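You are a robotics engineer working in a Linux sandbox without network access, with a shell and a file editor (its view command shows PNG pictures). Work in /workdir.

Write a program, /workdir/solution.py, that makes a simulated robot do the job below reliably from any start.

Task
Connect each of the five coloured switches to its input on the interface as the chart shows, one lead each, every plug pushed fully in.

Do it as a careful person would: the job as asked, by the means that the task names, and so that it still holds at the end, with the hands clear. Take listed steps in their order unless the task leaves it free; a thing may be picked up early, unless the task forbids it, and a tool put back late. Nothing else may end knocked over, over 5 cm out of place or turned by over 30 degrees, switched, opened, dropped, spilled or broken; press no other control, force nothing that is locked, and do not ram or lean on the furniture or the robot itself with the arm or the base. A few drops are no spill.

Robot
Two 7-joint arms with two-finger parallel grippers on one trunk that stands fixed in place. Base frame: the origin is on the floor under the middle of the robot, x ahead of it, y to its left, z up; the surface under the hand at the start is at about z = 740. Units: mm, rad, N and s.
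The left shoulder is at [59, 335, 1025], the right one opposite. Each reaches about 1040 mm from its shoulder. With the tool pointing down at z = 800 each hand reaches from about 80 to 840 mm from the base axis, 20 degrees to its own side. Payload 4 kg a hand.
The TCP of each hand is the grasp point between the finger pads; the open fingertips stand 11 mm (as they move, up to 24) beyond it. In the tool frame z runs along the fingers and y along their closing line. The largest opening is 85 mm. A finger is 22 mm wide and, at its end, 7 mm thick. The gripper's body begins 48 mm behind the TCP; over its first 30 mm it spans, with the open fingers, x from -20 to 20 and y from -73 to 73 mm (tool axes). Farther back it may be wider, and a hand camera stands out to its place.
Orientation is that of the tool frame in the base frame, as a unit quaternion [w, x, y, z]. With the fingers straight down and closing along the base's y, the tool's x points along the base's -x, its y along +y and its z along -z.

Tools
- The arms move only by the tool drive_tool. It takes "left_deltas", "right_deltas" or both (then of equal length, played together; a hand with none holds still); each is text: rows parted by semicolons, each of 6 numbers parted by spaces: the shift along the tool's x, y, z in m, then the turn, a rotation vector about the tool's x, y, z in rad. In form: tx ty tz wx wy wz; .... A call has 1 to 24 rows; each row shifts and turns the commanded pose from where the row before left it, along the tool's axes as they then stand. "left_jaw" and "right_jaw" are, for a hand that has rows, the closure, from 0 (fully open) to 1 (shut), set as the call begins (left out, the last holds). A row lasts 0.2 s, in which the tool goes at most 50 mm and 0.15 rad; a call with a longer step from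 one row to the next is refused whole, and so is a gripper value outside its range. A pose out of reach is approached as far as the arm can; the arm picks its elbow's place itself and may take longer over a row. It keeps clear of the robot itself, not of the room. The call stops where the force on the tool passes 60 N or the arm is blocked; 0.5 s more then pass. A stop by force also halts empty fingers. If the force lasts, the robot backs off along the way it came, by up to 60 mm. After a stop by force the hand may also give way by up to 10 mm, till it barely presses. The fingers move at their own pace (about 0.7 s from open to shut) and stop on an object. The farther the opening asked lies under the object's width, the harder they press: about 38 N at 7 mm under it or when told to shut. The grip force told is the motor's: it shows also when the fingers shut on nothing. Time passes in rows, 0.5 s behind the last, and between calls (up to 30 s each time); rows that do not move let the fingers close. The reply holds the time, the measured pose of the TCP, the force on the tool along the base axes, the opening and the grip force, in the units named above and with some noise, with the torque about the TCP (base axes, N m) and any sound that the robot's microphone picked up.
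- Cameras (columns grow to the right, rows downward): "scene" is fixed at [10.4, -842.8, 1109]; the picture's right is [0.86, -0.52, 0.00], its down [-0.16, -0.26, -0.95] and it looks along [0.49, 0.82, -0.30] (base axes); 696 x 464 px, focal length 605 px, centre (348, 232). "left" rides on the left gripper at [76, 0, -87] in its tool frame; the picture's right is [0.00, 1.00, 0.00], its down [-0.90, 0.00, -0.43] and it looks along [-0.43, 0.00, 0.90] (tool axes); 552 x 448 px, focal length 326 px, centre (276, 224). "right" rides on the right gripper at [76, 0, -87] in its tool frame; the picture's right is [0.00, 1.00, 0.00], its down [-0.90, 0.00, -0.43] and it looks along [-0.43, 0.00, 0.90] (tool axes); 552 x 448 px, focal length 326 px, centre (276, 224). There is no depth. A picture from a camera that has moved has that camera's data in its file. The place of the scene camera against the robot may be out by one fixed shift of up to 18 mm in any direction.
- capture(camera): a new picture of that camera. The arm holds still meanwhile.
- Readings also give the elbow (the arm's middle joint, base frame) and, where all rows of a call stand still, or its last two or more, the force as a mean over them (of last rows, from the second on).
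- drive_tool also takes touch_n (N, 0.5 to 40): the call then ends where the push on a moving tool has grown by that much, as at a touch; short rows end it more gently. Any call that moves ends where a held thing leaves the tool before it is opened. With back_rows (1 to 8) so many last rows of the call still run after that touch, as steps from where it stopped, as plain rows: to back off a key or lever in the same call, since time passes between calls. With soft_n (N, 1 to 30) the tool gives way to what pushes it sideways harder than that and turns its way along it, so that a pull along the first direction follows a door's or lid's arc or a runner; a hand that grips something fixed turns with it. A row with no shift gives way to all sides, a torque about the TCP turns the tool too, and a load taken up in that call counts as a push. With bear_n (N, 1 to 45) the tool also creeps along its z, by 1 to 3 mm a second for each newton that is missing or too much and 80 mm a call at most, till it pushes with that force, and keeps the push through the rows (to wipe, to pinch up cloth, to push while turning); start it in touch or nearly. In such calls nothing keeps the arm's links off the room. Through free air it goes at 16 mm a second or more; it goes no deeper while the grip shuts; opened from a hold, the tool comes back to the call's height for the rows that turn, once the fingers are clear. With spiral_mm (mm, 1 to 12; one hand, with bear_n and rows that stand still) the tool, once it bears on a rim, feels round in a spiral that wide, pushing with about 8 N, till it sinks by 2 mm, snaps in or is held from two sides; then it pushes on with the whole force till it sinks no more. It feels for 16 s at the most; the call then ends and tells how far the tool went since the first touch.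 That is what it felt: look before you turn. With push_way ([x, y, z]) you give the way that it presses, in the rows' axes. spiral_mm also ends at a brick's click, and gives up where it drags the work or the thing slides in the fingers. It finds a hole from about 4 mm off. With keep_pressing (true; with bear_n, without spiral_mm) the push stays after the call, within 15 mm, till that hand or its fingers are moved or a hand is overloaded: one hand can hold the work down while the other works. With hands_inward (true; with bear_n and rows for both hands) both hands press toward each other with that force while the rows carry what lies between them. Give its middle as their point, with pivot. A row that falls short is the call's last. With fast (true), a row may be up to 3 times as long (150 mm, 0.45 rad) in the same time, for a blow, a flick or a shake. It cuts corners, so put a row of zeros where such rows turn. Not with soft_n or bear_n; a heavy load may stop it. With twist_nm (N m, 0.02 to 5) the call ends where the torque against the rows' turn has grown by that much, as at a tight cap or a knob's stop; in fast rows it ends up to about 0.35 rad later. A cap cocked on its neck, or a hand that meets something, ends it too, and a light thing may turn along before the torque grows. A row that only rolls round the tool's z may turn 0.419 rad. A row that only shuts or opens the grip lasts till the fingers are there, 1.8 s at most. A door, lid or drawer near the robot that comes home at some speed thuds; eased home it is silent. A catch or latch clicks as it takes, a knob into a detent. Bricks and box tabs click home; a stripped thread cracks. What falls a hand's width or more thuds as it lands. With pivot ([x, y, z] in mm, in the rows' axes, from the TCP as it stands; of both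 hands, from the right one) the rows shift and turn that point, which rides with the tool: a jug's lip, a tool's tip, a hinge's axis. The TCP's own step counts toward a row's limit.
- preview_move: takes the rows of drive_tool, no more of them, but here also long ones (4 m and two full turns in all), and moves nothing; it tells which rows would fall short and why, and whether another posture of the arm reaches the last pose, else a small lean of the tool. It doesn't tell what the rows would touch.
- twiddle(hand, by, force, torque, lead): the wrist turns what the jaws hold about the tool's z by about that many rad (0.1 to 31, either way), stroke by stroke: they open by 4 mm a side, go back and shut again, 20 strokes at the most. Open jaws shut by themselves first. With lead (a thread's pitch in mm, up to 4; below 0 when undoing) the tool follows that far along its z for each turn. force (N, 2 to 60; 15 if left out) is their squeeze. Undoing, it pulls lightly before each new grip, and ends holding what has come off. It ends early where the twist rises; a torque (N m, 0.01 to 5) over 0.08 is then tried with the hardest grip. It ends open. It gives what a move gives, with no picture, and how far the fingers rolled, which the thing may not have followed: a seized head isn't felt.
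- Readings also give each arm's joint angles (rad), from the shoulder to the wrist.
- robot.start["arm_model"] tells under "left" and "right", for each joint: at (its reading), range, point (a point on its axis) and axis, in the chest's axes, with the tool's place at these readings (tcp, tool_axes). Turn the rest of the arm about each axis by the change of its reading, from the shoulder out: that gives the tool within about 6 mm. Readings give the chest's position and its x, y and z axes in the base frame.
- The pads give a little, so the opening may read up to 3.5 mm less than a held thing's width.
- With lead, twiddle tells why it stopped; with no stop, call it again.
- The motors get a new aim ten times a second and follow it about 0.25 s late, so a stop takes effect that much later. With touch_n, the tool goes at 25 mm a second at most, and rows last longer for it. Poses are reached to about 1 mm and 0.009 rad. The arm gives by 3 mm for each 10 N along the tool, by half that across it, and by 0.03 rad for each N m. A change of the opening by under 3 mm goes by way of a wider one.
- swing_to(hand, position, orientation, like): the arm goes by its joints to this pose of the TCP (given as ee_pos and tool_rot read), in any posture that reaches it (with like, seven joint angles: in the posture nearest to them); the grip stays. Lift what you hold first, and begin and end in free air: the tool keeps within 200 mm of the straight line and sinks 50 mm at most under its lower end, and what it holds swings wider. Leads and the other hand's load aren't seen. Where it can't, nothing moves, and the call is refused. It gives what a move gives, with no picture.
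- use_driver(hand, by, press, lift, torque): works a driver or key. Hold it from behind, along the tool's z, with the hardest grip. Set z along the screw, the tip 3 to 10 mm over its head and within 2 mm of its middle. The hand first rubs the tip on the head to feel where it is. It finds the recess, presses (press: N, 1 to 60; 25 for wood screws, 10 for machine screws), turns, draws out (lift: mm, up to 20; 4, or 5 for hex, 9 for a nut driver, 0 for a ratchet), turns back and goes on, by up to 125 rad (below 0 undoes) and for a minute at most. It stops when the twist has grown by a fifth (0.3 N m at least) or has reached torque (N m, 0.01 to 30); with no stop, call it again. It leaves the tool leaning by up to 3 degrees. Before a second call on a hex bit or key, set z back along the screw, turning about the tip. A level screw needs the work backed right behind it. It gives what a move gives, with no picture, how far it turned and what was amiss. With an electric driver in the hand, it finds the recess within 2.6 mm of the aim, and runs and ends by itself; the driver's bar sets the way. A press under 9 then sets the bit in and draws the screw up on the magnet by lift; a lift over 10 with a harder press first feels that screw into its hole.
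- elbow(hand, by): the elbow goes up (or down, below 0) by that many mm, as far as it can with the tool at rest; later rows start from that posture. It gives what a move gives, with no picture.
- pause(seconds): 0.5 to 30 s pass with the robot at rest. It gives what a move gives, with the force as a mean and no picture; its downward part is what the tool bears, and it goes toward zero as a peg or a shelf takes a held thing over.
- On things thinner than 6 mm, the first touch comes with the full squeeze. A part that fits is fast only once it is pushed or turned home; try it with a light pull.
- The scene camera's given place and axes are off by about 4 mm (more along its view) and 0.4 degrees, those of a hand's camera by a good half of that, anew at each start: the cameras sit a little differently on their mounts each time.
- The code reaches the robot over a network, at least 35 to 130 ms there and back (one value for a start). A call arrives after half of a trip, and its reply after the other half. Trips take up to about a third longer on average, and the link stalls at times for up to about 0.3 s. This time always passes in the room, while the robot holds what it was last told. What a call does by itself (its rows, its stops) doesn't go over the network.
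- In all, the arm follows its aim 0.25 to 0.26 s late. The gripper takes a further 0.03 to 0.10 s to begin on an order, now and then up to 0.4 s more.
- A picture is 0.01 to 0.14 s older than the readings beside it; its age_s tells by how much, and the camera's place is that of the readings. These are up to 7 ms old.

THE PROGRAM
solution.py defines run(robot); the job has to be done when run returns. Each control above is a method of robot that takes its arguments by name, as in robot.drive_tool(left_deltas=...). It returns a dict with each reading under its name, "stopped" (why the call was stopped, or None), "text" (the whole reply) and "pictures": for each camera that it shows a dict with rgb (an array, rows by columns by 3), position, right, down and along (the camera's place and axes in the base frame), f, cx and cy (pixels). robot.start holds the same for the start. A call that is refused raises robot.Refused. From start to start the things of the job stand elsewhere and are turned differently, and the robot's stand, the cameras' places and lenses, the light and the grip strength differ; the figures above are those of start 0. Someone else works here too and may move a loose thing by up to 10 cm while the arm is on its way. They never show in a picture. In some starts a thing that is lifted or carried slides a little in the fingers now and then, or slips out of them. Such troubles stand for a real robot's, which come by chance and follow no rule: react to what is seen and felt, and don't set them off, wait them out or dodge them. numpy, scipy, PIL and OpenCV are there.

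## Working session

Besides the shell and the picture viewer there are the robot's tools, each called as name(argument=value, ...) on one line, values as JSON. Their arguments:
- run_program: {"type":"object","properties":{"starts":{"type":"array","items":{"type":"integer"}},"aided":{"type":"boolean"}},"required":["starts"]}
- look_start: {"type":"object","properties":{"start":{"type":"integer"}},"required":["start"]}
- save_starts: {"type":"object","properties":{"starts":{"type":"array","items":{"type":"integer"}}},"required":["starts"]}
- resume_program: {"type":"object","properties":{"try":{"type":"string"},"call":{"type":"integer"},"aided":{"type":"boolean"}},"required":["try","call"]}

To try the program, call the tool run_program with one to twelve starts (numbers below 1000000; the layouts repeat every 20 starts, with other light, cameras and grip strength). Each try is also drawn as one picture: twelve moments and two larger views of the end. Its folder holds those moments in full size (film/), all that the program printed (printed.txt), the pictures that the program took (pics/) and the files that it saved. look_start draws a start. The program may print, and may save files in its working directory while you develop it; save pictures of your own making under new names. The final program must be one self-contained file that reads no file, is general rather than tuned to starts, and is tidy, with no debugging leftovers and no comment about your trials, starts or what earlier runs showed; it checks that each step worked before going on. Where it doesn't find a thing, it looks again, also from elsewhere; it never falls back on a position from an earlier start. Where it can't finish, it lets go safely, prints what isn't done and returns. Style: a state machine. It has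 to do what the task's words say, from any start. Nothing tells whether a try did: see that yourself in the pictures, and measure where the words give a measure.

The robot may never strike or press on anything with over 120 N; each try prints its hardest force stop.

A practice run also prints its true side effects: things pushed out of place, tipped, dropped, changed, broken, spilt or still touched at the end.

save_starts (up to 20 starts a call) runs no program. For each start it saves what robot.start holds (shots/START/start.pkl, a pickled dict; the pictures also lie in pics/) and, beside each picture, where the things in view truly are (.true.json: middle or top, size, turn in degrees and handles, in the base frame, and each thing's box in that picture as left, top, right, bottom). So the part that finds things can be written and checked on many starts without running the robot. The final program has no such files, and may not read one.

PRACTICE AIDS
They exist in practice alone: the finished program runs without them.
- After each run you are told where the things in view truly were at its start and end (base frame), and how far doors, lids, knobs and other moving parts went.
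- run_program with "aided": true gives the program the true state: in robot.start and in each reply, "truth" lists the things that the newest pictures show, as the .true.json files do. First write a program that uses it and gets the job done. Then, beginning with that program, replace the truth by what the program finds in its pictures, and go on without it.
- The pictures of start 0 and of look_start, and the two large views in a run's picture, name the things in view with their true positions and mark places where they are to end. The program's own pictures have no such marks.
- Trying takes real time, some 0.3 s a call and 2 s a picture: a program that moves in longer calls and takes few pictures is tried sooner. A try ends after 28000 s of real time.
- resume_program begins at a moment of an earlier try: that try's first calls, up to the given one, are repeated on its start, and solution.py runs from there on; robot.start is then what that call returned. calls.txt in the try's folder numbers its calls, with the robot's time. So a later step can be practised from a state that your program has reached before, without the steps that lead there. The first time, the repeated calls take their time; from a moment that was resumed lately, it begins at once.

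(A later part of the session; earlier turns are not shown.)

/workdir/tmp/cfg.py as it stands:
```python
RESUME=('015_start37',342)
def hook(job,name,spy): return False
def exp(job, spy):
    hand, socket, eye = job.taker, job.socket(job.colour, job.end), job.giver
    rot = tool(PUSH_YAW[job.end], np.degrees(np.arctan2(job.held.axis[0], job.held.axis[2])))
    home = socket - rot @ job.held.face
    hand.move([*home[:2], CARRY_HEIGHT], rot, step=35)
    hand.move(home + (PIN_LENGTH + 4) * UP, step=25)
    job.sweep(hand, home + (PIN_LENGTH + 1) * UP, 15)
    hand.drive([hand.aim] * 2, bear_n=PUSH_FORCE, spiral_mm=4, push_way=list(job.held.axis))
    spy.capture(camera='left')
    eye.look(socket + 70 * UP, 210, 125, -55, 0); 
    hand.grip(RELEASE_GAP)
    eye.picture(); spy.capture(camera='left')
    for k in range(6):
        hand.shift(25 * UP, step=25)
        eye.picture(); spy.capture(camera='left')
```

View /workdir/tmp/v.png

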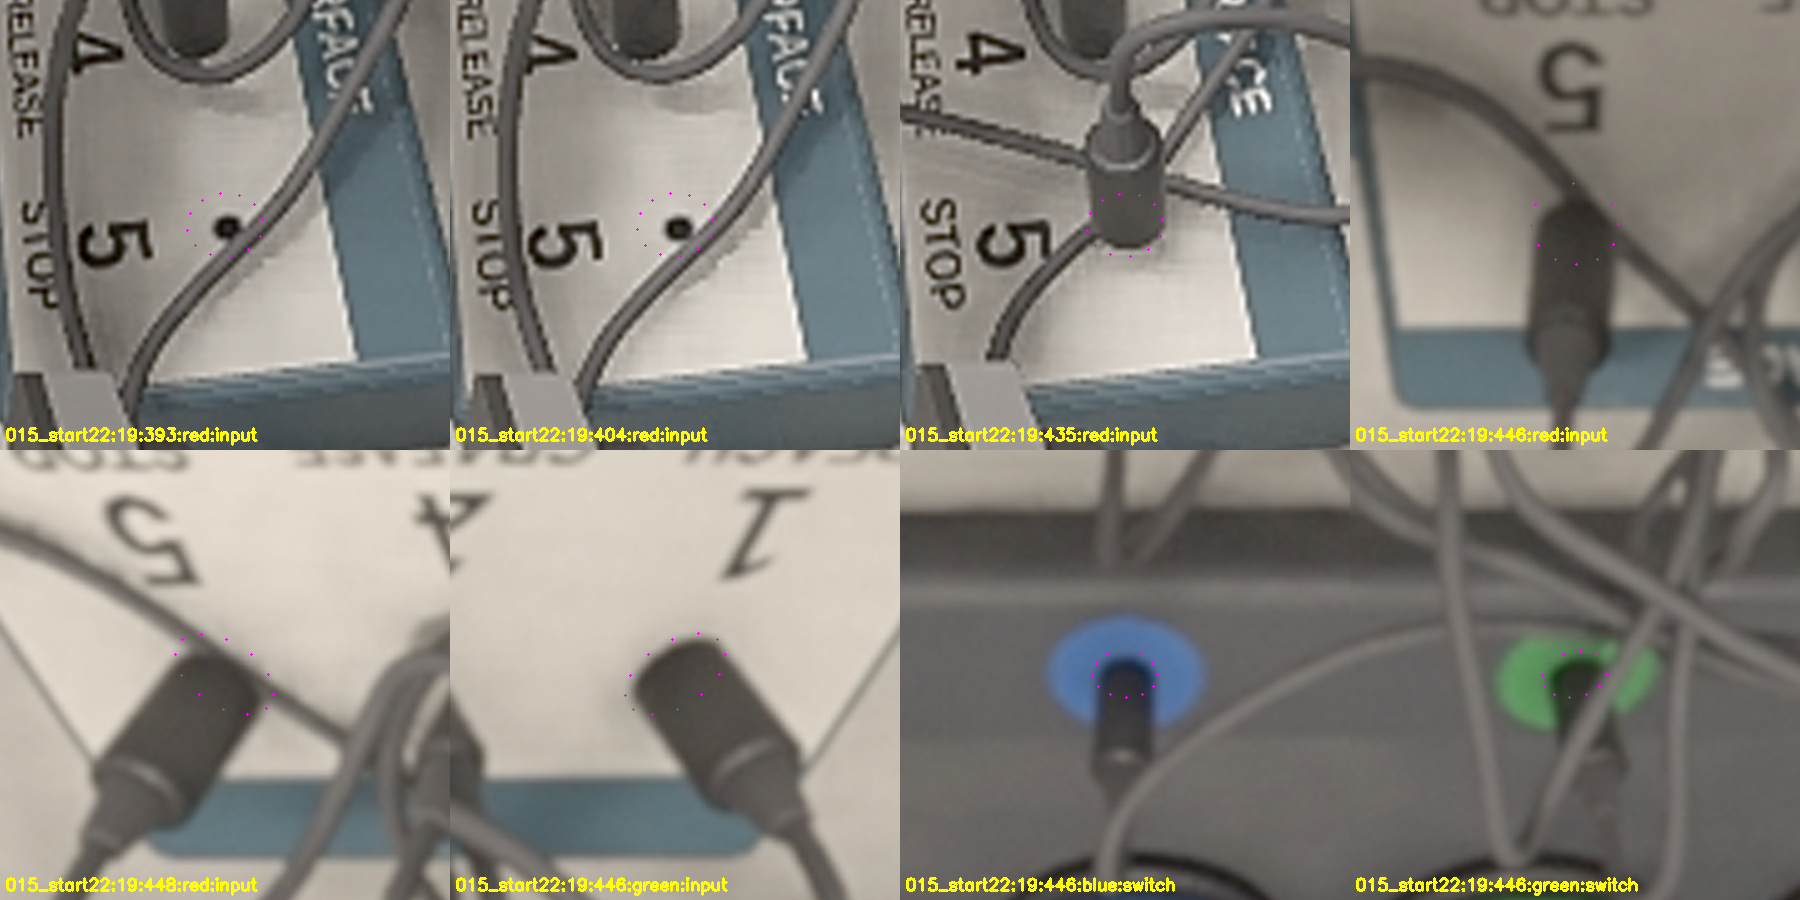

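```bash
cd /workdir && cat build.sh && wc -l src/* && cat src/a_head.py src/b_motion.py
```

```text
#!/bin/bash
# build.sh [tail]: lib.py = all parts; solution.py = all parts (+ tail, with tmp/cfg.py inlined)
cd /workdir; cat $(ls src/[a-y]_*.py | grep -v view0) > lib.py
{ cat lib.py; [ -n "$1" ] && sed -e '/^#CFG/r tmp/cfg.py' src/$1; } > solution.py
python -c "import solution" ; rm -f log.txt
   65 src/a_head.py
  218 src/b_motion.py
  102 src/c_view.py
    4 src/c_view0.py
  139 src/d_sockets.py
  152 src/e_plugs.py
  430 src/f_job.py
   31 src/z_collect.py
   83 src/z_dev.py
    6 src/z_final.py
 1230 total
"""Connect five coloured switches to the inputs of a switch interface, as the chart shows.

The plugs lie flat and the sockets face up, so both hands work on every plug: one picks it
up from above by the front of its barrel, the other takes it from behind, along its axis,
and pushes it home. Lengths are in mm, angles in degrees, places in the base frame.
"""
import itertools
from collections import Counter, namedtuple

import cv2
import numpy as np
from scipy.ndimage import map_coordinates
from scipy.optimize import least_squares
from scipy.spatial.transform import Rotation

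UP = np.array([0.0, 0.0, 1.0])
SIDE = {"left": 1, "right": -1}
OTHER = {"left": "right", "right": "left"}

# The robot.
FULL_GAP = 85.0
FINGER_REACH = 24.3             # from the TCP to the tips of nearly shut fingers
FINGER_HALF_WIDTH = 11.0
CAMERA_MOUNT = np.array([76.0, 0.0, -87.0])
MOUNT_SPREAD = np.array([2.5, 2.5, 2.5, 0.3, 0.3, 0.3])
CLEAR_VIEW = 11.0               # lean of the tool at which the finger-free view points down
WRIST_BEHIND_TCP = 310.0
WRIST_RANGE = (262.0, 715.0)    # distances of the wrist from the shoulder that the elbow allows
WRIST_OUT = 390.0               # from the shoulder's axis; any nearer, a raised arm may flip over

# A jack plug. Its place is the middle of the barrel's face, its axis points along the pin.
PIN_LENGTH = 14.0
BARREL_LENGTH = 26.0
BARREL_RADIUS = 6.0
RELIEF_LENGTH = 10.0
RELIEF_RADII = (3.5, 2.3)
Plug = namedtuple("Plug", "face axis")

# The desk. The heights are rough; they are measured before anything depends on them.
TABLE_TOP = 740.0
BANK_TOP = 765.0
INTERFACE_TOP = 775.0
RING_RADIUS = 13.0
HUES = {"red": 0, "yellow": 48, "green": 125, "blue": 218}
COLOURS = (*HUES, "white")
INTERFACE_SIZE = (42.0, 31.0, 142.0)    # before, behind and to each side of the middle socket
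BANK_SIZE = (32.0, 125.0, 237.0)
LEAST_CONTRAST = 0.27

# Handling.
PICK_GAP = 26.0
PICK_LENGTH = 10.0              # of the barrel, between the fingers that pick it up
PICK_DEPTH = 5.3                # of their tips below its axis
TAKE_GAP = 35.0
RELEASE_GAP = 24.0
TAKE_PLAY = 3.0                 # between the fingers of the two hands
CARRY_HEIGHT = 920.0            # keeps a held plug over the seated ones
CLEAR_HEIGHT = 970.0            # keeps the fingers over their cables too
HANG_LENGTH = 420.0             # from the hand that has picked up a plug to the tip of the other
HANG_HEIGHT = TABLE_TOP + HANG_LENGTH + 45
OVERHANG = 55.0                 # of that plug beside the hand
TETHER = 240.0                  # from its seated partner, at which a loose plug is best laid
PUSH_FORCE = 20.0
PUSH_YAW = {"input": 180.0, "switch": 0.0}      # keeps the camera off the other row of plugs
MOST_AWKWARD = 900.0            # pick cost above which a plug is left alone


# ---------------------------------------------------------------- geometry

def unit(v):
    v = np.asarray(v, float)
    return v / np.linalg.norm(v, axis=-1, keepdims=True)


def wrap(angle):
    return (angle + 180.0) % 360.0 - 180.0


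def heading(v):
    return np.degrees(np.arctan2(v[1], v[0]))


def direction(yaw, rise=0.0):
    yaw, rise = np.broadcast_arrays(np.radians(yaw), np.radians(rise))
    return np.stack([np.cos(yaw) * np.cos(rise), np.sin(yaw) * np.cos(rise), np.sin(rise)], -1)


def turn(axis, angle):
    return Rotation.from_rotvec(np.radians(angle) * np.asarray(axis, float)).as_matrix()


def angle_between(a, b):
    return np.degrees(Rotation.from_matrix(a.T @ b).magnitude())


def tool(yaw, lean=0.0):
    """Fingers down, the camera toward `yaw`, the wrist leaning that way by `lean`."""
    return turn(UP, yaw) @ np.diag([1.0, -1.0, -1.0]) @ turn([0, 1, 0], -lean)


def tilt_and_yaw(rot):
    """Split an orientation into a tilt (rotation vector) after an upright tool's yaw."""
    axis = np.cross(-UP, rot[:, 2])
    sine = np.linalg.norm(axis)
    tilt = axis * np.arctan2(sine, -rot[2, 2]) / max(sine, 1e-9)
    return tilt, heading(Rotation.from_rotvec(-tilt).as_matrix() @ rot[:, 0])


# ---------------------------------------------------------------- the arms

class Trouble(Exception):
    """A step did not work out."""


class Hand:
    """One arm with its gripper and camera."""

    def __init__(self, robot, name, readings):
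        self.robot, self.name, self.readings = robot, name, readings
        self.side = SIDE[name]
        chest = np.array(robot.start["chest axes"]).T
        shoulder = robot.start["arm_model"][name]["point"][1]
        self.shoulder = chest @ shoulder + robot.start["chest position"]
        self.mount_error = np.zeros(6)
        self.aim = self.pose        # where the hand is meant to be
        self.sent = self.pose       # estimate of the commanded pose, which the rows start from

    def read(self, what):
        return self.readings[f"{self.name}_{what}"]

    @property
    def pose(self):
        w, x, y, z = self.read("tool_rot")
        return np.array(self.read("ee_pos")), Rotation.from_quat([x, y, z, w]).as_matrix()

    @property
    def gap(self):
        return self.read("finger_gap")

    @property
    def holds_plug(self):
        return self.read("grasp_force") > 10 and abs(self.gap - 2 * BARREL_RADIUS) < 3.5

    def slack(self, pos, rot):
        """How far the wrist stays from the limits of its reach in this pose."""
        span = np.linalg.norm(pos - WRIST_BEHIND_TCP * rot[:, 2] - self.shoulder)
        return min(span - WRIST_RANGE[0], WRIST_RANGE[1] - span)

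    def outward(self, pos):
        """That place, moved ahead as far as it takes to keep the upper arm off the vertical."""
        least = self.shoulder[0] + np.sqrt(max(WRIST_OUT ** 2 - (pos[1] - self.shoulder[1]) ** 2, 0))
        return np.array([max(pos[0], least), *pos[1:]])

    def drive(self, poses, gap=None, **options):
        """Go through these poses, one a row. Returns the last reply."""
        for first in range(0, len(poses), 24):
            rows, (pos, rot) = [], self.sent
            for to_pos, to_rot in poses[first:first + 24]:
                spin = Rotation.from_matrix(rot.T @ to_rot).as_rotvec()
                rows.append(" ".join(f"{v:.6f}" for v in (*rot.T @ (to_pos - pos) / 1000, *spin)))
                pos, rot = to_pos, to_rot
            call = {f"{self.name}_deltas": "; ".join(rows), **options}
            if gap is not None:
                call[f"{self.name}_jaw"] = 1 - gap / FULL_GAP
            reply = self.robot.drive_tool(**call)
            self.readings.update(reply)
            self.aim = pos, rot
            if reply["stopped"] or "bear_n" in options or not self.is_at(pos, rot, 8, 3):
                self.aim = self.sent = self.pose
                break
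            now_pos, now_rot = self.pose
            half = Rotation.from_matrix(rot.T @ now_rot).as_rotvec() / 2
            self.sent = (pos + now_pos) / 2, rot @ Rotation.from_rotvec(half).as_matrix()
        return reply

    def is_at(self, pos, rot, shift, angle):
        now_pos, now_rot = self.pose
        return np.linalg.norm(now_pos - pos) < shift and angle_between(now_rot, rot) < angle

    def wrist_roll(self):
        """The camera's yaw from the arm's own heading, counted on past half a turn."""
        pos, rot = self.aim
        roll = tilt_and_yaw(rot)[1] - heading(pos - self.shoulder)
        joint = -self.side * np.degrees(self.read("joint angles")[6])
        return joint + wrap(roll - joint)

    def line(self, pos, rot, step, twist):
        """Poses on the straight way there, turning the way round that the wrist allows."""
        from_pos, from_rot = self.aim
        (from_tilt, from_yaw), (tilt, yaw) = tilt_and_yaw(from_rot), tilt_and_yaw(rot)
        spin = wrap(yaw - from_yaw)
        swing = wrap(heading(pos - self.shoulder) - heading(from_pos - self.shoulder))
        roll = self.wrist_roll() + spin - swing
        if abs(roll) > (225 if abs(spin - swing) < 25 else 190):
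            spin -= 360 * np.sign(roll)

        def pose_at(part):
            tilted = Rotation.from_rotvec(from_tilt + part * (tilt - from_tilt)).as_matrix()
            return from_pos + part * (pos - from_pos), tilted @ tool(from_yaw + part * spin)

        turns = [pose_at(part)[1] for part in np.linspace(0, 1, 11)]
        sweep = 10 * np.radians(max(map(angle_between, turns, turns[1:])))
        count = int(max(np.linalg.norm(pos - from_pos) / step, sweep / twist)) + 1
        return [pose_at(k / count) for k in range(1, count + 1)]

    def move(self, pos, rot=None, step=None, rest=0, **options):
        """Go straight to a pose, and rest there for some rows. Tells whether a touch ended it.

        Without a step (per row), the move is a brisk one of an empty hand through free air.
        """
        pos = np.asarray(pos, float)
        rot = self.aim[1] if rot is None else rot
        if step is None:
            options["fast"] = True
        for _ in range(3):
            poses = self.line(pos, rot, *((75, 0.22) if step is None else (step, 0.12)))
            stopped = self.drive(poses + [(pos, rot)] * rest, **options)["stopped"]
            if stopped and "touch_n" in options:
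                return True
            if self.is_at(pos, rot, 8, 3):
                return False
            if stopped:
                break
        raise Trouble(f"the {self.name} hand did not get to {np.round(pos)}")

    def settle(self):
        """Make up for what the arm has stopped short of its aim."""
        pos, rot = self.aim
        miss = pos - self.pose[0]
        if np.linalg.norm(miss) > 1.2:
            self.drive([(pos + miss / 3, rot)])
            self.aim = pos, rot

    def straighten(self):
        """Bring the elbow back over the arm if it has wandered round the shoulder."""
        joints, (pos, rot) = np.array(self.read("joint angles")), self.aim
        if joints[1] > 0 and abs(joints[2]) < 1.0 and np.abs(joints[::2]).max() < 2.9:
            return
        swing, roll = -self.side * np.radians([heading(pos - self.shoulder), self.wrist_roll()])
        try:
            self.readings.update(self.robot.swing_to(
                hand=self.name, position=pos.tolist(),
                orientation=np.roll(Rotation.from_matrix(rot).as_quat(), 1).tolist(),
                like=[float(q) for q in (swing, 0.4, 0, joints[3], 0, 1.2, np.clip(roll, -2.8, 2.8))]))
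        except self.robot.Refused:
            self.readings.update(self.robot.elbow(hand=self.name, by=150))
        self.aim = self.sent = self.pose

    def shift(self, offset, **options):
        return self.move(self.aim[0] + offset, **options)

    def grip(self, gap):
        return self.drive([self.aim], gap=gap)

    def picture(self):
        return View(self.robot.capture(camera=self.name)["pictures"][self.name], self)

    def look(self, target, distance, yaw, lean=0.0, roll=0.0, **options):
        """A picture of a place from above, or from a camera leaning toward `yaw` or beside it."""
        hinge = unit(np.cross(UP, target - self.shoulder))
        for tip in sorted(range(-40, 41, 5), key=abs):
            swing = turn(hinge, tip) @ turn(direction(yaw), roll)
            rot = swing @ tool(yaw, lean - CLEAR_VIEW)
            pos = target + distance * swing @ direction(yaw, 90 - lean) - rot @ CAMERA_MOUNT
            if self.slack(pos, rot) > 0:
                self.move(pos, rot, rest=1, **options)
                return self.picture()
        raise Trouble(f"the {self.name} hand cannot look at {np.round(target)}")

    def pick_pose(self, plug):
        """The most upright pose round the front of a lying plug, the camera over its cable."""
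        grip = plug.face - PICK_LENGTH * plug.axis
        slants = itertools.product(range(-9, 25, 3), (0, -4, 4, -8, 8))
        for lean, roll in sorted(slants, key=lambda s: abs(s[0]) + 4 * abs(s[1])):
            rot = tool(heading(-plug.axis), lean) @ turn([1, 0, 0], roll)
            pos = grip - rot @ [FINGER_HALF_WIDTH, 0, FINGER_REACH - PICK_DEPTH]
            if self.slack(pos, rot) > 0:
                return pos, rot
        return None

    def check_hold(self):
        if not self.holds_plug:
            raise Trouble(f"the {self.name} hand does not hold the plug")
```

```bash
cd /workdir && cat src/c_view.py src/d_sockets.py
```

```text
# ---------------------------------------------------------------- pictures

class View:
    """A picture of a hand camera, with the camera's pose corrected by its mount error."""

    FINGERS_FROM_ROW = 250

    def __init__(self, picture, hand):
        self.hand = hand
        self.rgb = np.asarray(picture["rgb"], np.float32)
        self.grey = self.rgb.mean(2)
        self.focal, self.centre = picture["f"], np.array([picture["cx"], picture["cy"]]) - 0.5
        self.told_eye = np.array(picture["position"], float)
        axes = np.column_stack([picture[k] for k in ("right", "down", "along")])
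        self.told_axes = Rotation.from_matrix(axes).as_matrix()

    def camera(self, error=None):
        error = self.hand.mount_error if error is None else error
        return (self.told_eye + self.told_axes @ error[:3],
                self.told_axes @ Rotation.from_rotvec(np.radians(error[3:])).as_matrix())

    @property
    def eye(self):
        return self.camera()[0]

    def project(self, points, error=None):
        eye, axes = self.camera(error)
        local = (points - eye) @ axes
        return self.centre + self.focal * local[..., :2] / np.maximum(local[..., 2:], 1e-3)

    def ray(self, pixel):
        return unit(self.camera()[1] @ [*(np.asarray(pixel) - self.centre), self.focal])

    def shows(self, points, margin=3):
        u, v = np.moveaxis(self.project(points), -1, 0)
        return ((u > margin) & (u < self.grey.shape[1] - margin)
                & (v > margin) & (v < self.FINGERS_FROM_ROW))

    def sample(self, points, image=None):
        """Grey values (or those of another image of this view) where these points appear."""
        image = self.grey if image is None else image
        pixels = self.project(points).astype(np.float32).reshape(-1, 2)
        count = len(pixels)
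        pixels = np.pad(pixels, ((0, -count % 1024), (0, 0))).reshape(-1, 1024, 2)
        values = cv2.remap(image, pixels, None, cv2.INTER_LINEAR, borderMode=cv2.BORDER_REPLICATE)
        return values.reshape(-1, *image.shape[2:])[:count].reshape(points.shape[:-1] + image.shape[2:])

    def level_grid(self, z, step=1.0):
        """A grid of points at height z that covers the free part of the picture."""
        right, low = self.grey.shape[1], self.FINGERS_FROM_ROW
        rays = np.array([self.ray(p) for p in ((0, 0), (right, 0), (0, low), (right, low))])
        corners = self.eye + rays * ((z - self.eye[2]) / np.minimum(rays[:, 2], -0.5))[:, None]
        xs, ys = (np.arange(corners[:, k].min(), corners[:, k].max(), step) for k in (0, 1))
        return np.stack([*np.meshgrid(xs, ys, indexing="ij"), np.full((len(xs), len(ys)), z)], -1)


def disc(radius, inner=-1.0):
    """A filter kernel that averages over a disc or a ring."""
    span = np.arange(-int(radius), int(radius) + 1)
    reach = np.hypot(*np.meshgrid(span, span))
    mask = ((reach <= radius) & (reach > inner)).astype(np.float32)
    return mask / mask.sum()


def spread(radius, inner=-1.0):
    return (disc(radius, inner) > 0).astype(np.uint8)


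def peaks(score, least, radius):
    """Grid indices of the local maxima above a level, the highest first."""
    found = np.argwhere((score >= cv2.dilate(score, spread(radius))) & (score > least))
    return [tuple(index) for index in found[np.argsort(-score[tuple(found.T)])]]


def colour_name(rgb):
    """The name of a colour, given relative to white."""
    hue, saturation, _ = cv2.cvtColor(np.float32([[rgb]]), cv2.COLOR_RGB2HSV)[0, 0]
    if saturation < 0.25:
        return "white"
    return min(HUES, key=lambda name: abs(wrap(hue - HUES[name])))


def white_of(view):
    """The colour of white things in this view."""
    pixels = view.rgb[:view.FINGERS_FROM_ROW].reshape(-1, 3)
    least = pixels.min(1)
    return np.median(pixels[least >= np.percentile(least, 85)], 0)


def even_row(points, spacing, tolerance):
    """The five evenly spaced places in a line that most of the points agree with."""
    best, best_score = None, 0.0
    for a, b in itertools.combinations(points, 2):
        if spacing[0] < np.linalg.norm(b - a) / 4 < spacing[1]:
            row = np.linspace(a, b, 5)
            misses = np.linalg.norm(row[:, None] - np.array(points), axis=2).min(1)
            score = np.maximum(1 - (misses / tolerance) ** 2, 0).sum()
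            if (misses < tolerance).sum() >= 4 and score > best_score:
                best, best_score = row, score
    return best


# ---------------------------------------------------------------- sockets and chart

def find_rings(view):
    """Middles of the coloured rings round the switches' sockets."""
    grid = view.level_grid(BANK_TOP)
    value = view.rgb.max(2)
    flat = np.log(view.sample(grid, value) + 8)
    around = cv2.filter2D(flat, -1, disc(RING_RADIUS + 8, RING_RADIUS + 3))
    score = cv2.filter2D(flat, -1, disc(RING_RADIUS - 2, 4)) - around
    score[~view.shows(grid, 18) | (around > np.log(0.6 * white_of(view).max()))] = 0
    spokes = direction(np.arange(0, 360, 7.5))
    radii = np.arange(RING_RADIUS - 5, RING_RADIUS + 5, 0.25)
    found = []
    for index in peaks(score, 0.25, 12)[:12]:
        points = grid[index] + spokes[:, None] * radii[:, None]
        profile = view.sample(points, value)
        drop = profile[:, :-6] - profile[:, 6:]
        weight = np.maximum(drop - 0.5 * drop.max(1, keepdims=True), 1e-6)
        rim = spokes[:, :2] * ((weight * radii[3:-3]).sum(1) / weight.sum(1))[:, None]
        fit = least_squares(lambda c: np.linalg.norm(rim - c[:2], axis=1) - c[2],
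                            [0, 0, RING_RADIUS], loss="cauchy", f_scale=0.3)
        if (np.mean(np.abs(fit.fun) < 0.7) > 0.65 and abs(fit.x[2] - RING_RADIUS) < 2
                and view.shows(points).mean() > 0.9):
            found.append(grid[index] + [*fit.x[:2], 0])
    return found


def ring_colour(view, ring):
    points = ring + 0.6 * RING_RADIUS * direction(np.arange(0, 360, 15))
    return colour_name(np.median(view.sample(points, view.rgb), 0) / white_of(view))


def find_dots(view):
    """Middles of small dark holes in a clean, bright surface at the interface's height."""
    grid = view.level_grid(INTERFACE_TOP, 0.5)
    flat = view.sample(grid)
    around = cv2.erode(flat, spread(13, 9))
    score = 1 - cv2.filter2D(flat, -1, disc(3)) / (around + 1)
    score[~view.shows(grid, 10) | (around < 0.5 * white_of(view).mean())] = 0
    found = []
    for i, j in peaks(score, 0.12, 8)[:20]:
        patch = np.s_[max(i - 8, 0):i + 9, max(j - 8, 0):j + 9]
        weight = np.maximum(around[i, j] - flat[patch], 0)[..., None]
        found.append((grid[patch] * weight).sum((0, 1)) / weight.sum())
    return found


def survey_sockets(views):
    """Both rows of sockets, found together with the mount errors of the hand cameras.

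    Returns the switches' sockets by colour and the interface's by number.
    """
    rings = [(view, p) for view in views for p in find_rings(view)]
    bank = even_row([p for _, p in rings], (60, 120), 7)
    if bank is None:
        raise Trouble("the switches' sockets were not found")
    dots = [(view, p) for view in views for p in find_dots(view)
            if np.linalg.norm(bank - p, axis=1).min() > 30]
    inputs = even_row([p for _, p in dots], (28, 55), 6)
    if inputs is None:
        raise Trouble("the interface's sockets were not found")
    rough = np.vstack([bank, inputs])
    seen = [(view, np.linalg.norm(rough - p, axis=1).argmin(), view.project(p))
            for view, p in rings + dots if np.linalg.norm(rough - p, axis=1).min() < 10]
    hands = list({view.hand.name: view.hand for view in views}.values())

    def rows(x):
        return np.vstack([np.linspace(r[[0, 1, 4]], r[[2, 3, 4]], 5) for r in x[:10].reshape(2, 5)])

    def misfit(x):
        places, errors = rows(x), x[10:].reshape(-1, 6)
        return np.concatenate([(view.project(places[k], errors[hands.index(view.hand)]) - pixel) / 0.3
                               for view, k, pixel in seen] + [(errors / MOUNT_SPREAD).ravel()])

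    x = np.concatenate([(*row[0, :2], *row[4]) for row in (bank, inputs)] + [np.zeros(6 * len(hands))])
    x = least_squares(misfit, x, loss="soft_l1").x
    fit = least_squares(misfit, x, loss="cauchy", f_scale=2.0)
    if np.median(np.abs(fit.fun)) > 2:
        raise Trouble("the views of the sockets do not agree")
    for hand, error in zip(hands, fit.x[10:].reshape(-1, 6)):
        hand.mount_error = error
    bank, inputs = rows(fit.x).reshape(2, 5, 3)

    votes = [[ring_colour(view, bank[k]) for view, at, _ in seen if at == k] or [None] for k in range(5)]
    colours = [max(names, key=names.count) for names in votes]
    if set(colours) != set(COLOURS):
        raise Trouble("the switches' colours were not made out")

    # The inputs count from the left, read with the label's dark title strip at the top.
    strip = np.linspace(inputs[0], inputs[4], 40)
    top = 20 * unit(np.cross(UP, inputs[4] - inputs[0]))
    if sum(np.median(v.sample(strip + top)) - np.median(v.sample(strip - top))
           for v in views if v.shows(strip + top).all() and v.shows(strip - top).all()) > 0:
        inputs = inputs[::-1]
    return dict(zip(colours, bank)), dict(enumerate(inputs, 1))


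def find_discs(view, hue):
    """Middles and areas of the round patches of one hue."""
    hsv = cv2.cvtColor(view.rgb / white_of(view), cv2.COLOR_RGB2HSV)
    mask = (np.abs(wrap(hsv[..., 0] - hue)) < 24) & (hsv[..., 1] > 0.4) & (hsv[..., 2] > 0.2)
    mask = cv2.morphologyEx(mask.astype(np.uint8), cv2.MORPH_OPEN, spread(3))
    _, _, stats, middles = cv2.connectedComponentsWithStats(mask)
    return [(*middle, area) for (_, _, wide, high, area), middle in zip(stats[1:], middles[1:])
            if 120 < area < 3000 and area > 0.6 * wide * high and 0.5 < wide / high < 2]


def outline_strength(view, middle, area):
    """How clearly a thin, dark, round line of about that area runs near that pixel."""
    paper = cv2.morphologyEx(view.grey, cv2.MORPH_CLOSE, spread(3))
    ink = cv2.dilate(1 - view.grey / (paper + 1), spread(1))
    shifts, sizes = np.arange(-6, 7), np.sqrt(area / np.pi) * np.arange(0.85, 1.35, 0.08)
    rings = np.array(list(itertools.product(shifts, shifts, sizes, sizes)))[:, None]
    pixels = middle + rings[..., :2] + rings[..., 2:] * direction(np.arange(0, 360, 15))[:, :2]
    along = cv2.remap(ink, pixels.astype(np.float32), None, cv2.INTER_LINEAR)
    return np.percentile(along, 15, axis=1).max()


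def read_chart(view):
    """The input for each colour. The chart has a row with a disc for each, input 1 at the top."""
    for four in itertools.product(*(find_discs(view, hue) for hue in HUES.values())):
        names, discs = zip(*sorted(zip(HUES, four), key=lambda d: -view.ray(d[1][:2])[2]))
        discs, choices = np.array(discs), []
        if discs[:, 2].max() > 2.5 * discs[:, 2].min():
            continue
        for white in range(5):
            rows = np.delete(np.arange(5), white)
            column = np.vander(np.arange(5), 3) @ np.polyfit(rows, discs, 2)
            steps = np.diff(column[:, :2], axis=0)
            size = np.linalg.norm(steps.mean(0))
            if (np.abs(steps - steps.mean(0)).max() < 0.25 * size
                    and np.abs(column[rows, :2] - discs[:, :2]).max() < 0.1 * size):
                choices.append((outline_strength(view, column[white, :2], discs[:, 2].mean()), white))
        if choices and max(choices)[0] > 0.12:
            white = max(choices)[1]
            return {name: k for k, name in enumerate((*names[:white], "white", *names[white:]), 1)}
    return None
```

```bash
cd /workdir && cat src/e_plugs.py
```

```text
# ---------------------------------------------------------------- plugs

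def outline_contrast(view, faces, axes, blur, length):
    """How much darker the picture is just inside than just outside a plug's outline.

    One row for each plug, one column for each stretch of the outline. With less than the
    barrel's whole `length` in sight, only its sides and its face count.
    """
    sight = unit(view.eye - faces)
    across = unit(np.cross(axes, sight))
    facing = np.sign((sight * axes).sum(1, keepdims=True))
    frames = np.stack([axes, across, facing * np.cross(axes, across)], 1)
    steps, stretches = np.linspace(0, 1, 8), []
    for hand in (1, -1):
        stretches.append([((-1 - t * (length - 2), hand * BARREL_RADIUS, 0), (0, hand, 0)) for t in steps])

    def rim(along, angles, outward):
        return [((along, BARREL_RADIUS * np.sin(a), outward * BARREL_RADIUS * np.cos(a)), (outward, 0, 0))
                for a in np.radians([*angles, *np.negative(angles)])]

    stretches.append(rim(0, (25, 34, 43, 54), 1))
    if length == BARREL_LENGTH:
        stretches.append(rim(-length, (46, 50, 54, 58), -1))
        stretches.append([((-length - RELIEF_LENGTH * t, hand * np.interp(t, (0, 1), RELIEF_RADII), 0),
                           (0, hand, 0)) for t in (0.3, 0.5, 0.7, 0.9) for hand in (1, -1)])
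    places, normals = np.moveaxis(np.array(stretches), 2, 0)
    inside, outside = (view.sample(faces[:, None] + (places + step * normals).reshape(-1, 3) @ frames)
                       for step in (-blur, blur))
    contrast = (outside - inside) / (np.maximum(outside, inside) + 20)
    return contrast.reshape(len(faces), -1, 8).mean(2)


def fit_plug(guess, views, across, shifts, tilts, length=BARREL_LENGTH):
    """The plug near a guess whose outline best fits the views, and how distinct it is in each.

    It may shift along its axis, along `across` and square to both, and tilt the last two ways.
    """
    across = unit(across - guess.axis * (across @ guess.axis))
    frame = np.array([guess.axis, across, np.cross(guess.axis, across)])
    spans = np.array([*shifts, *np.radians(tilts)])
    finest = max(np.linalg.norm(view.eye - guess.face) / view.focal for view in views) * 1.2

    def plugs(x):
        axes = unit(guess.axis + x[:, 3:] @ frame[1:])
        return guess.face + x[:, :3] @ frame + (axes - guess.axis) * length / 2, axes

    best, chance = np.zeros((1, 5)), np.random.default_rng(0)
    for scale in 0.65 ** np.arange(9):
        trials = best + scale * spans * chance.uniform(-1, 1, (400, 5))
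        blur = max(finest, 2.5 * scale)
        scores = sum(outline_contrast(view, *plugs(trials), blur, length).sum(1) for view in views)
        scores -= 0.01 * ((trials / (spans + 1e-9)) ** 2).sum(1)
        best = trials[np.argsort(-scores)[:5]].mean(0, keepdims=True)
    faces, axes = plugs(best)
    contrast = [outline_contrast(view, faces, axes, max(1.5, 1.4 * finest), length)[0] for view in views]
    return Plug(faces[0], axes[0]), [(c.mean() + c[:3].min()) / 2 for c in contrast]


def plug_pattern(yaw, step):
    """A plug and the start of its cable as seen from above, and the window in which that counts."""
    span = np.arange(-27, 28) * step
    x, y = np.meshgrid(span, span, indexing="ij")
    ahead = np.cos(np.radians(yaw)) * x + np.sin(np.radians(yaw)) * y - BARREL_LENGTH / 2
    aside = np.abs(np.cos(np.radians(yaw)) * y - np.sin(np.radians(yaw)) * x)
    behind = [0, 0.01, BARREL_LENGTH, BARREL_LENGTH + 0.01, BARREL_LENGTH + RELIEF_LENGTH, 40]
    radius = np.interp(-ahead, behind, [-1, BARREL_RADIUS, BARREL_RADIUS, *RELIEF_RADII, 1.4])
    shape = cv2.GaussianBlur(np.clip((radius - aside) / step + 0.5, 0, 1), (0, 0), 0.6)
    is_pin = (ahead > 0) & (ahead < PIN_LENGTH + 2) & (aside < 3)
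    window = ((ahead > -50) & (ahead < 24) & (aside < np.where(abs(ahead + 13) < 18, 11, 6)) & ~is_pin)
    shape = (shape - shape[window].mean()) / shape[window].std()
    return np.float32(shape * window / window.sum()), np.float32(window / window.sum())


class TableMap:
    """What one view shows of the table top, as if seen from straight above."""

    STEP = 1.5

    def __init__(self, view):
        self.view = view
        self.grid = view.level_grid(TABLE_TOP + BARREL_RADIUS, self.STEP)
        flat = view.sample(self.grid)
        ground = cv2.morphologyEx(flat, cv2.MORPH_CLOSE, spread(8))
        self.brightness = np.where(view.shows(self.grid), ground / white_of(view).mean(), 0)
        self.dark = np.float32(np.where(self.brightness > 0.2, 1 - flat / (ground + 1), 0))

    def at(self, layer, points, beyond=0.0):
        cells = (points[..., :2] - self.grid[0, 0, :2]) / self.STEP
        return map_coordinates(np.float32(layer), np.moveaxis(cells, -1, 0), order=1, cval=beyond)

    def plugs(self):
        """The plugs that lie in full view."""
        yaws, likeness = np.arange(0, 360, 7.5), []
        for yaw in yaws:
            shape, window = plug_pattern(yaw, self.STEP)
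            match, mean, square = (cv2.filter2D(layer, -1, kernel) for layer, kernel in (
                (self.dark, shape), (self.dark, window), (self.dark ** 2, window)))
            likeness.append(match / np.sqrt(np.maximum(square - mean ** 2, 0) + 0.005))
        found = []
        for index in peaks(np.max(likeness, 0), 0.65, 6):
            axis = direction(yaws[np.argmax([layer[index] for layer in likeness])])
            guess = Plug(self.grid[index] + axis * BARREL_LENGTH / 2, axis)
            around = self.at(self.brightness, self.grid[index] + 16 * direction(yaws))
            if around.mean() > 0.35 and self.view.shows(guess.face + np.outer([10, -45], axis), 6).all():
                plug, contrast = fit_plug(guess, [self.view], UP, (3, 0, 2), (0, 8))
                if contrast[0] > LEAST_CONTRAST:
                    found.append(plug)
        return found

    def clearance(self, points):
        """How far these places are from anything but bare table."""
        bare = np.uint8((self.brightness > 0.45) & (self.dark < 0.17))
        return self.STEP * self.at(cv2.distanceTransform(bare, cv2.DIST_L2, 5), points)

    def clutter(self, plug):
        """How much lies where the fingers would close on a plug."""
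        ahead, aside = np.meshgrid(np.arange(-12, 15, 2), [-19, -16, -13, -10, 10, 13, 16, 19])
        points = plug.face + ahead[..., None] * plug.axis + aside[..., None] * np.cross(UP, plug.axis)
        return np.mean(self.at(self.dark, points) > 0.3)

    def was_without(self, plug):
        """Whether this view shows the place of a plug, and no barrel there."""
        points = middle_of(plug) + np.array(list(itertools.product((-9, -4, 0, 4, 9), (-3, 0, 3)))) @ [
            plug.axis, np.cross(UP, plug.axis)]
        return self.at(self.brightness, points).min() > 0.3 and self.at(self.dark, points).mean() < 0.25


def shows_gap(view, socket):
    """Whether the surface shows where the near edge of a seated plug's barrel should hide it."""
    if not view.shows(socket, 20):
        return False
    toward, value = heading(view.eye - socket), view.rgb.max(2)
    under = view.sample(socket + 3.2 * direction(toward + np.arange(-40, 41, 20)), value)
    around = view.sample(socket + 9.5 * direction(toward + np.arange(-100, 101, 10)), value)
    surface = np.percentile(around, 75)
    return surface > 0.3 * white_of(view).max() and np.median(under) > 0.7 * surface


def middle_of(plug):
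    return plug.face - plug.axis * BARREL_LENGTH / 2


def to_base(plug, pos, rot):
    return Plug(pos + rot @ plug.face, rot @ plug.axis)


def to_tool(plug, pos, rot):
    """A held plug in the tool's frame; the fingers centre it between them."""
    flat = np.array([1.0, 0.0, 1.0])
    return Plug(flat * ((plug.face - pos) @ rot), unit(flat * (plug.axis @ rot)))
```

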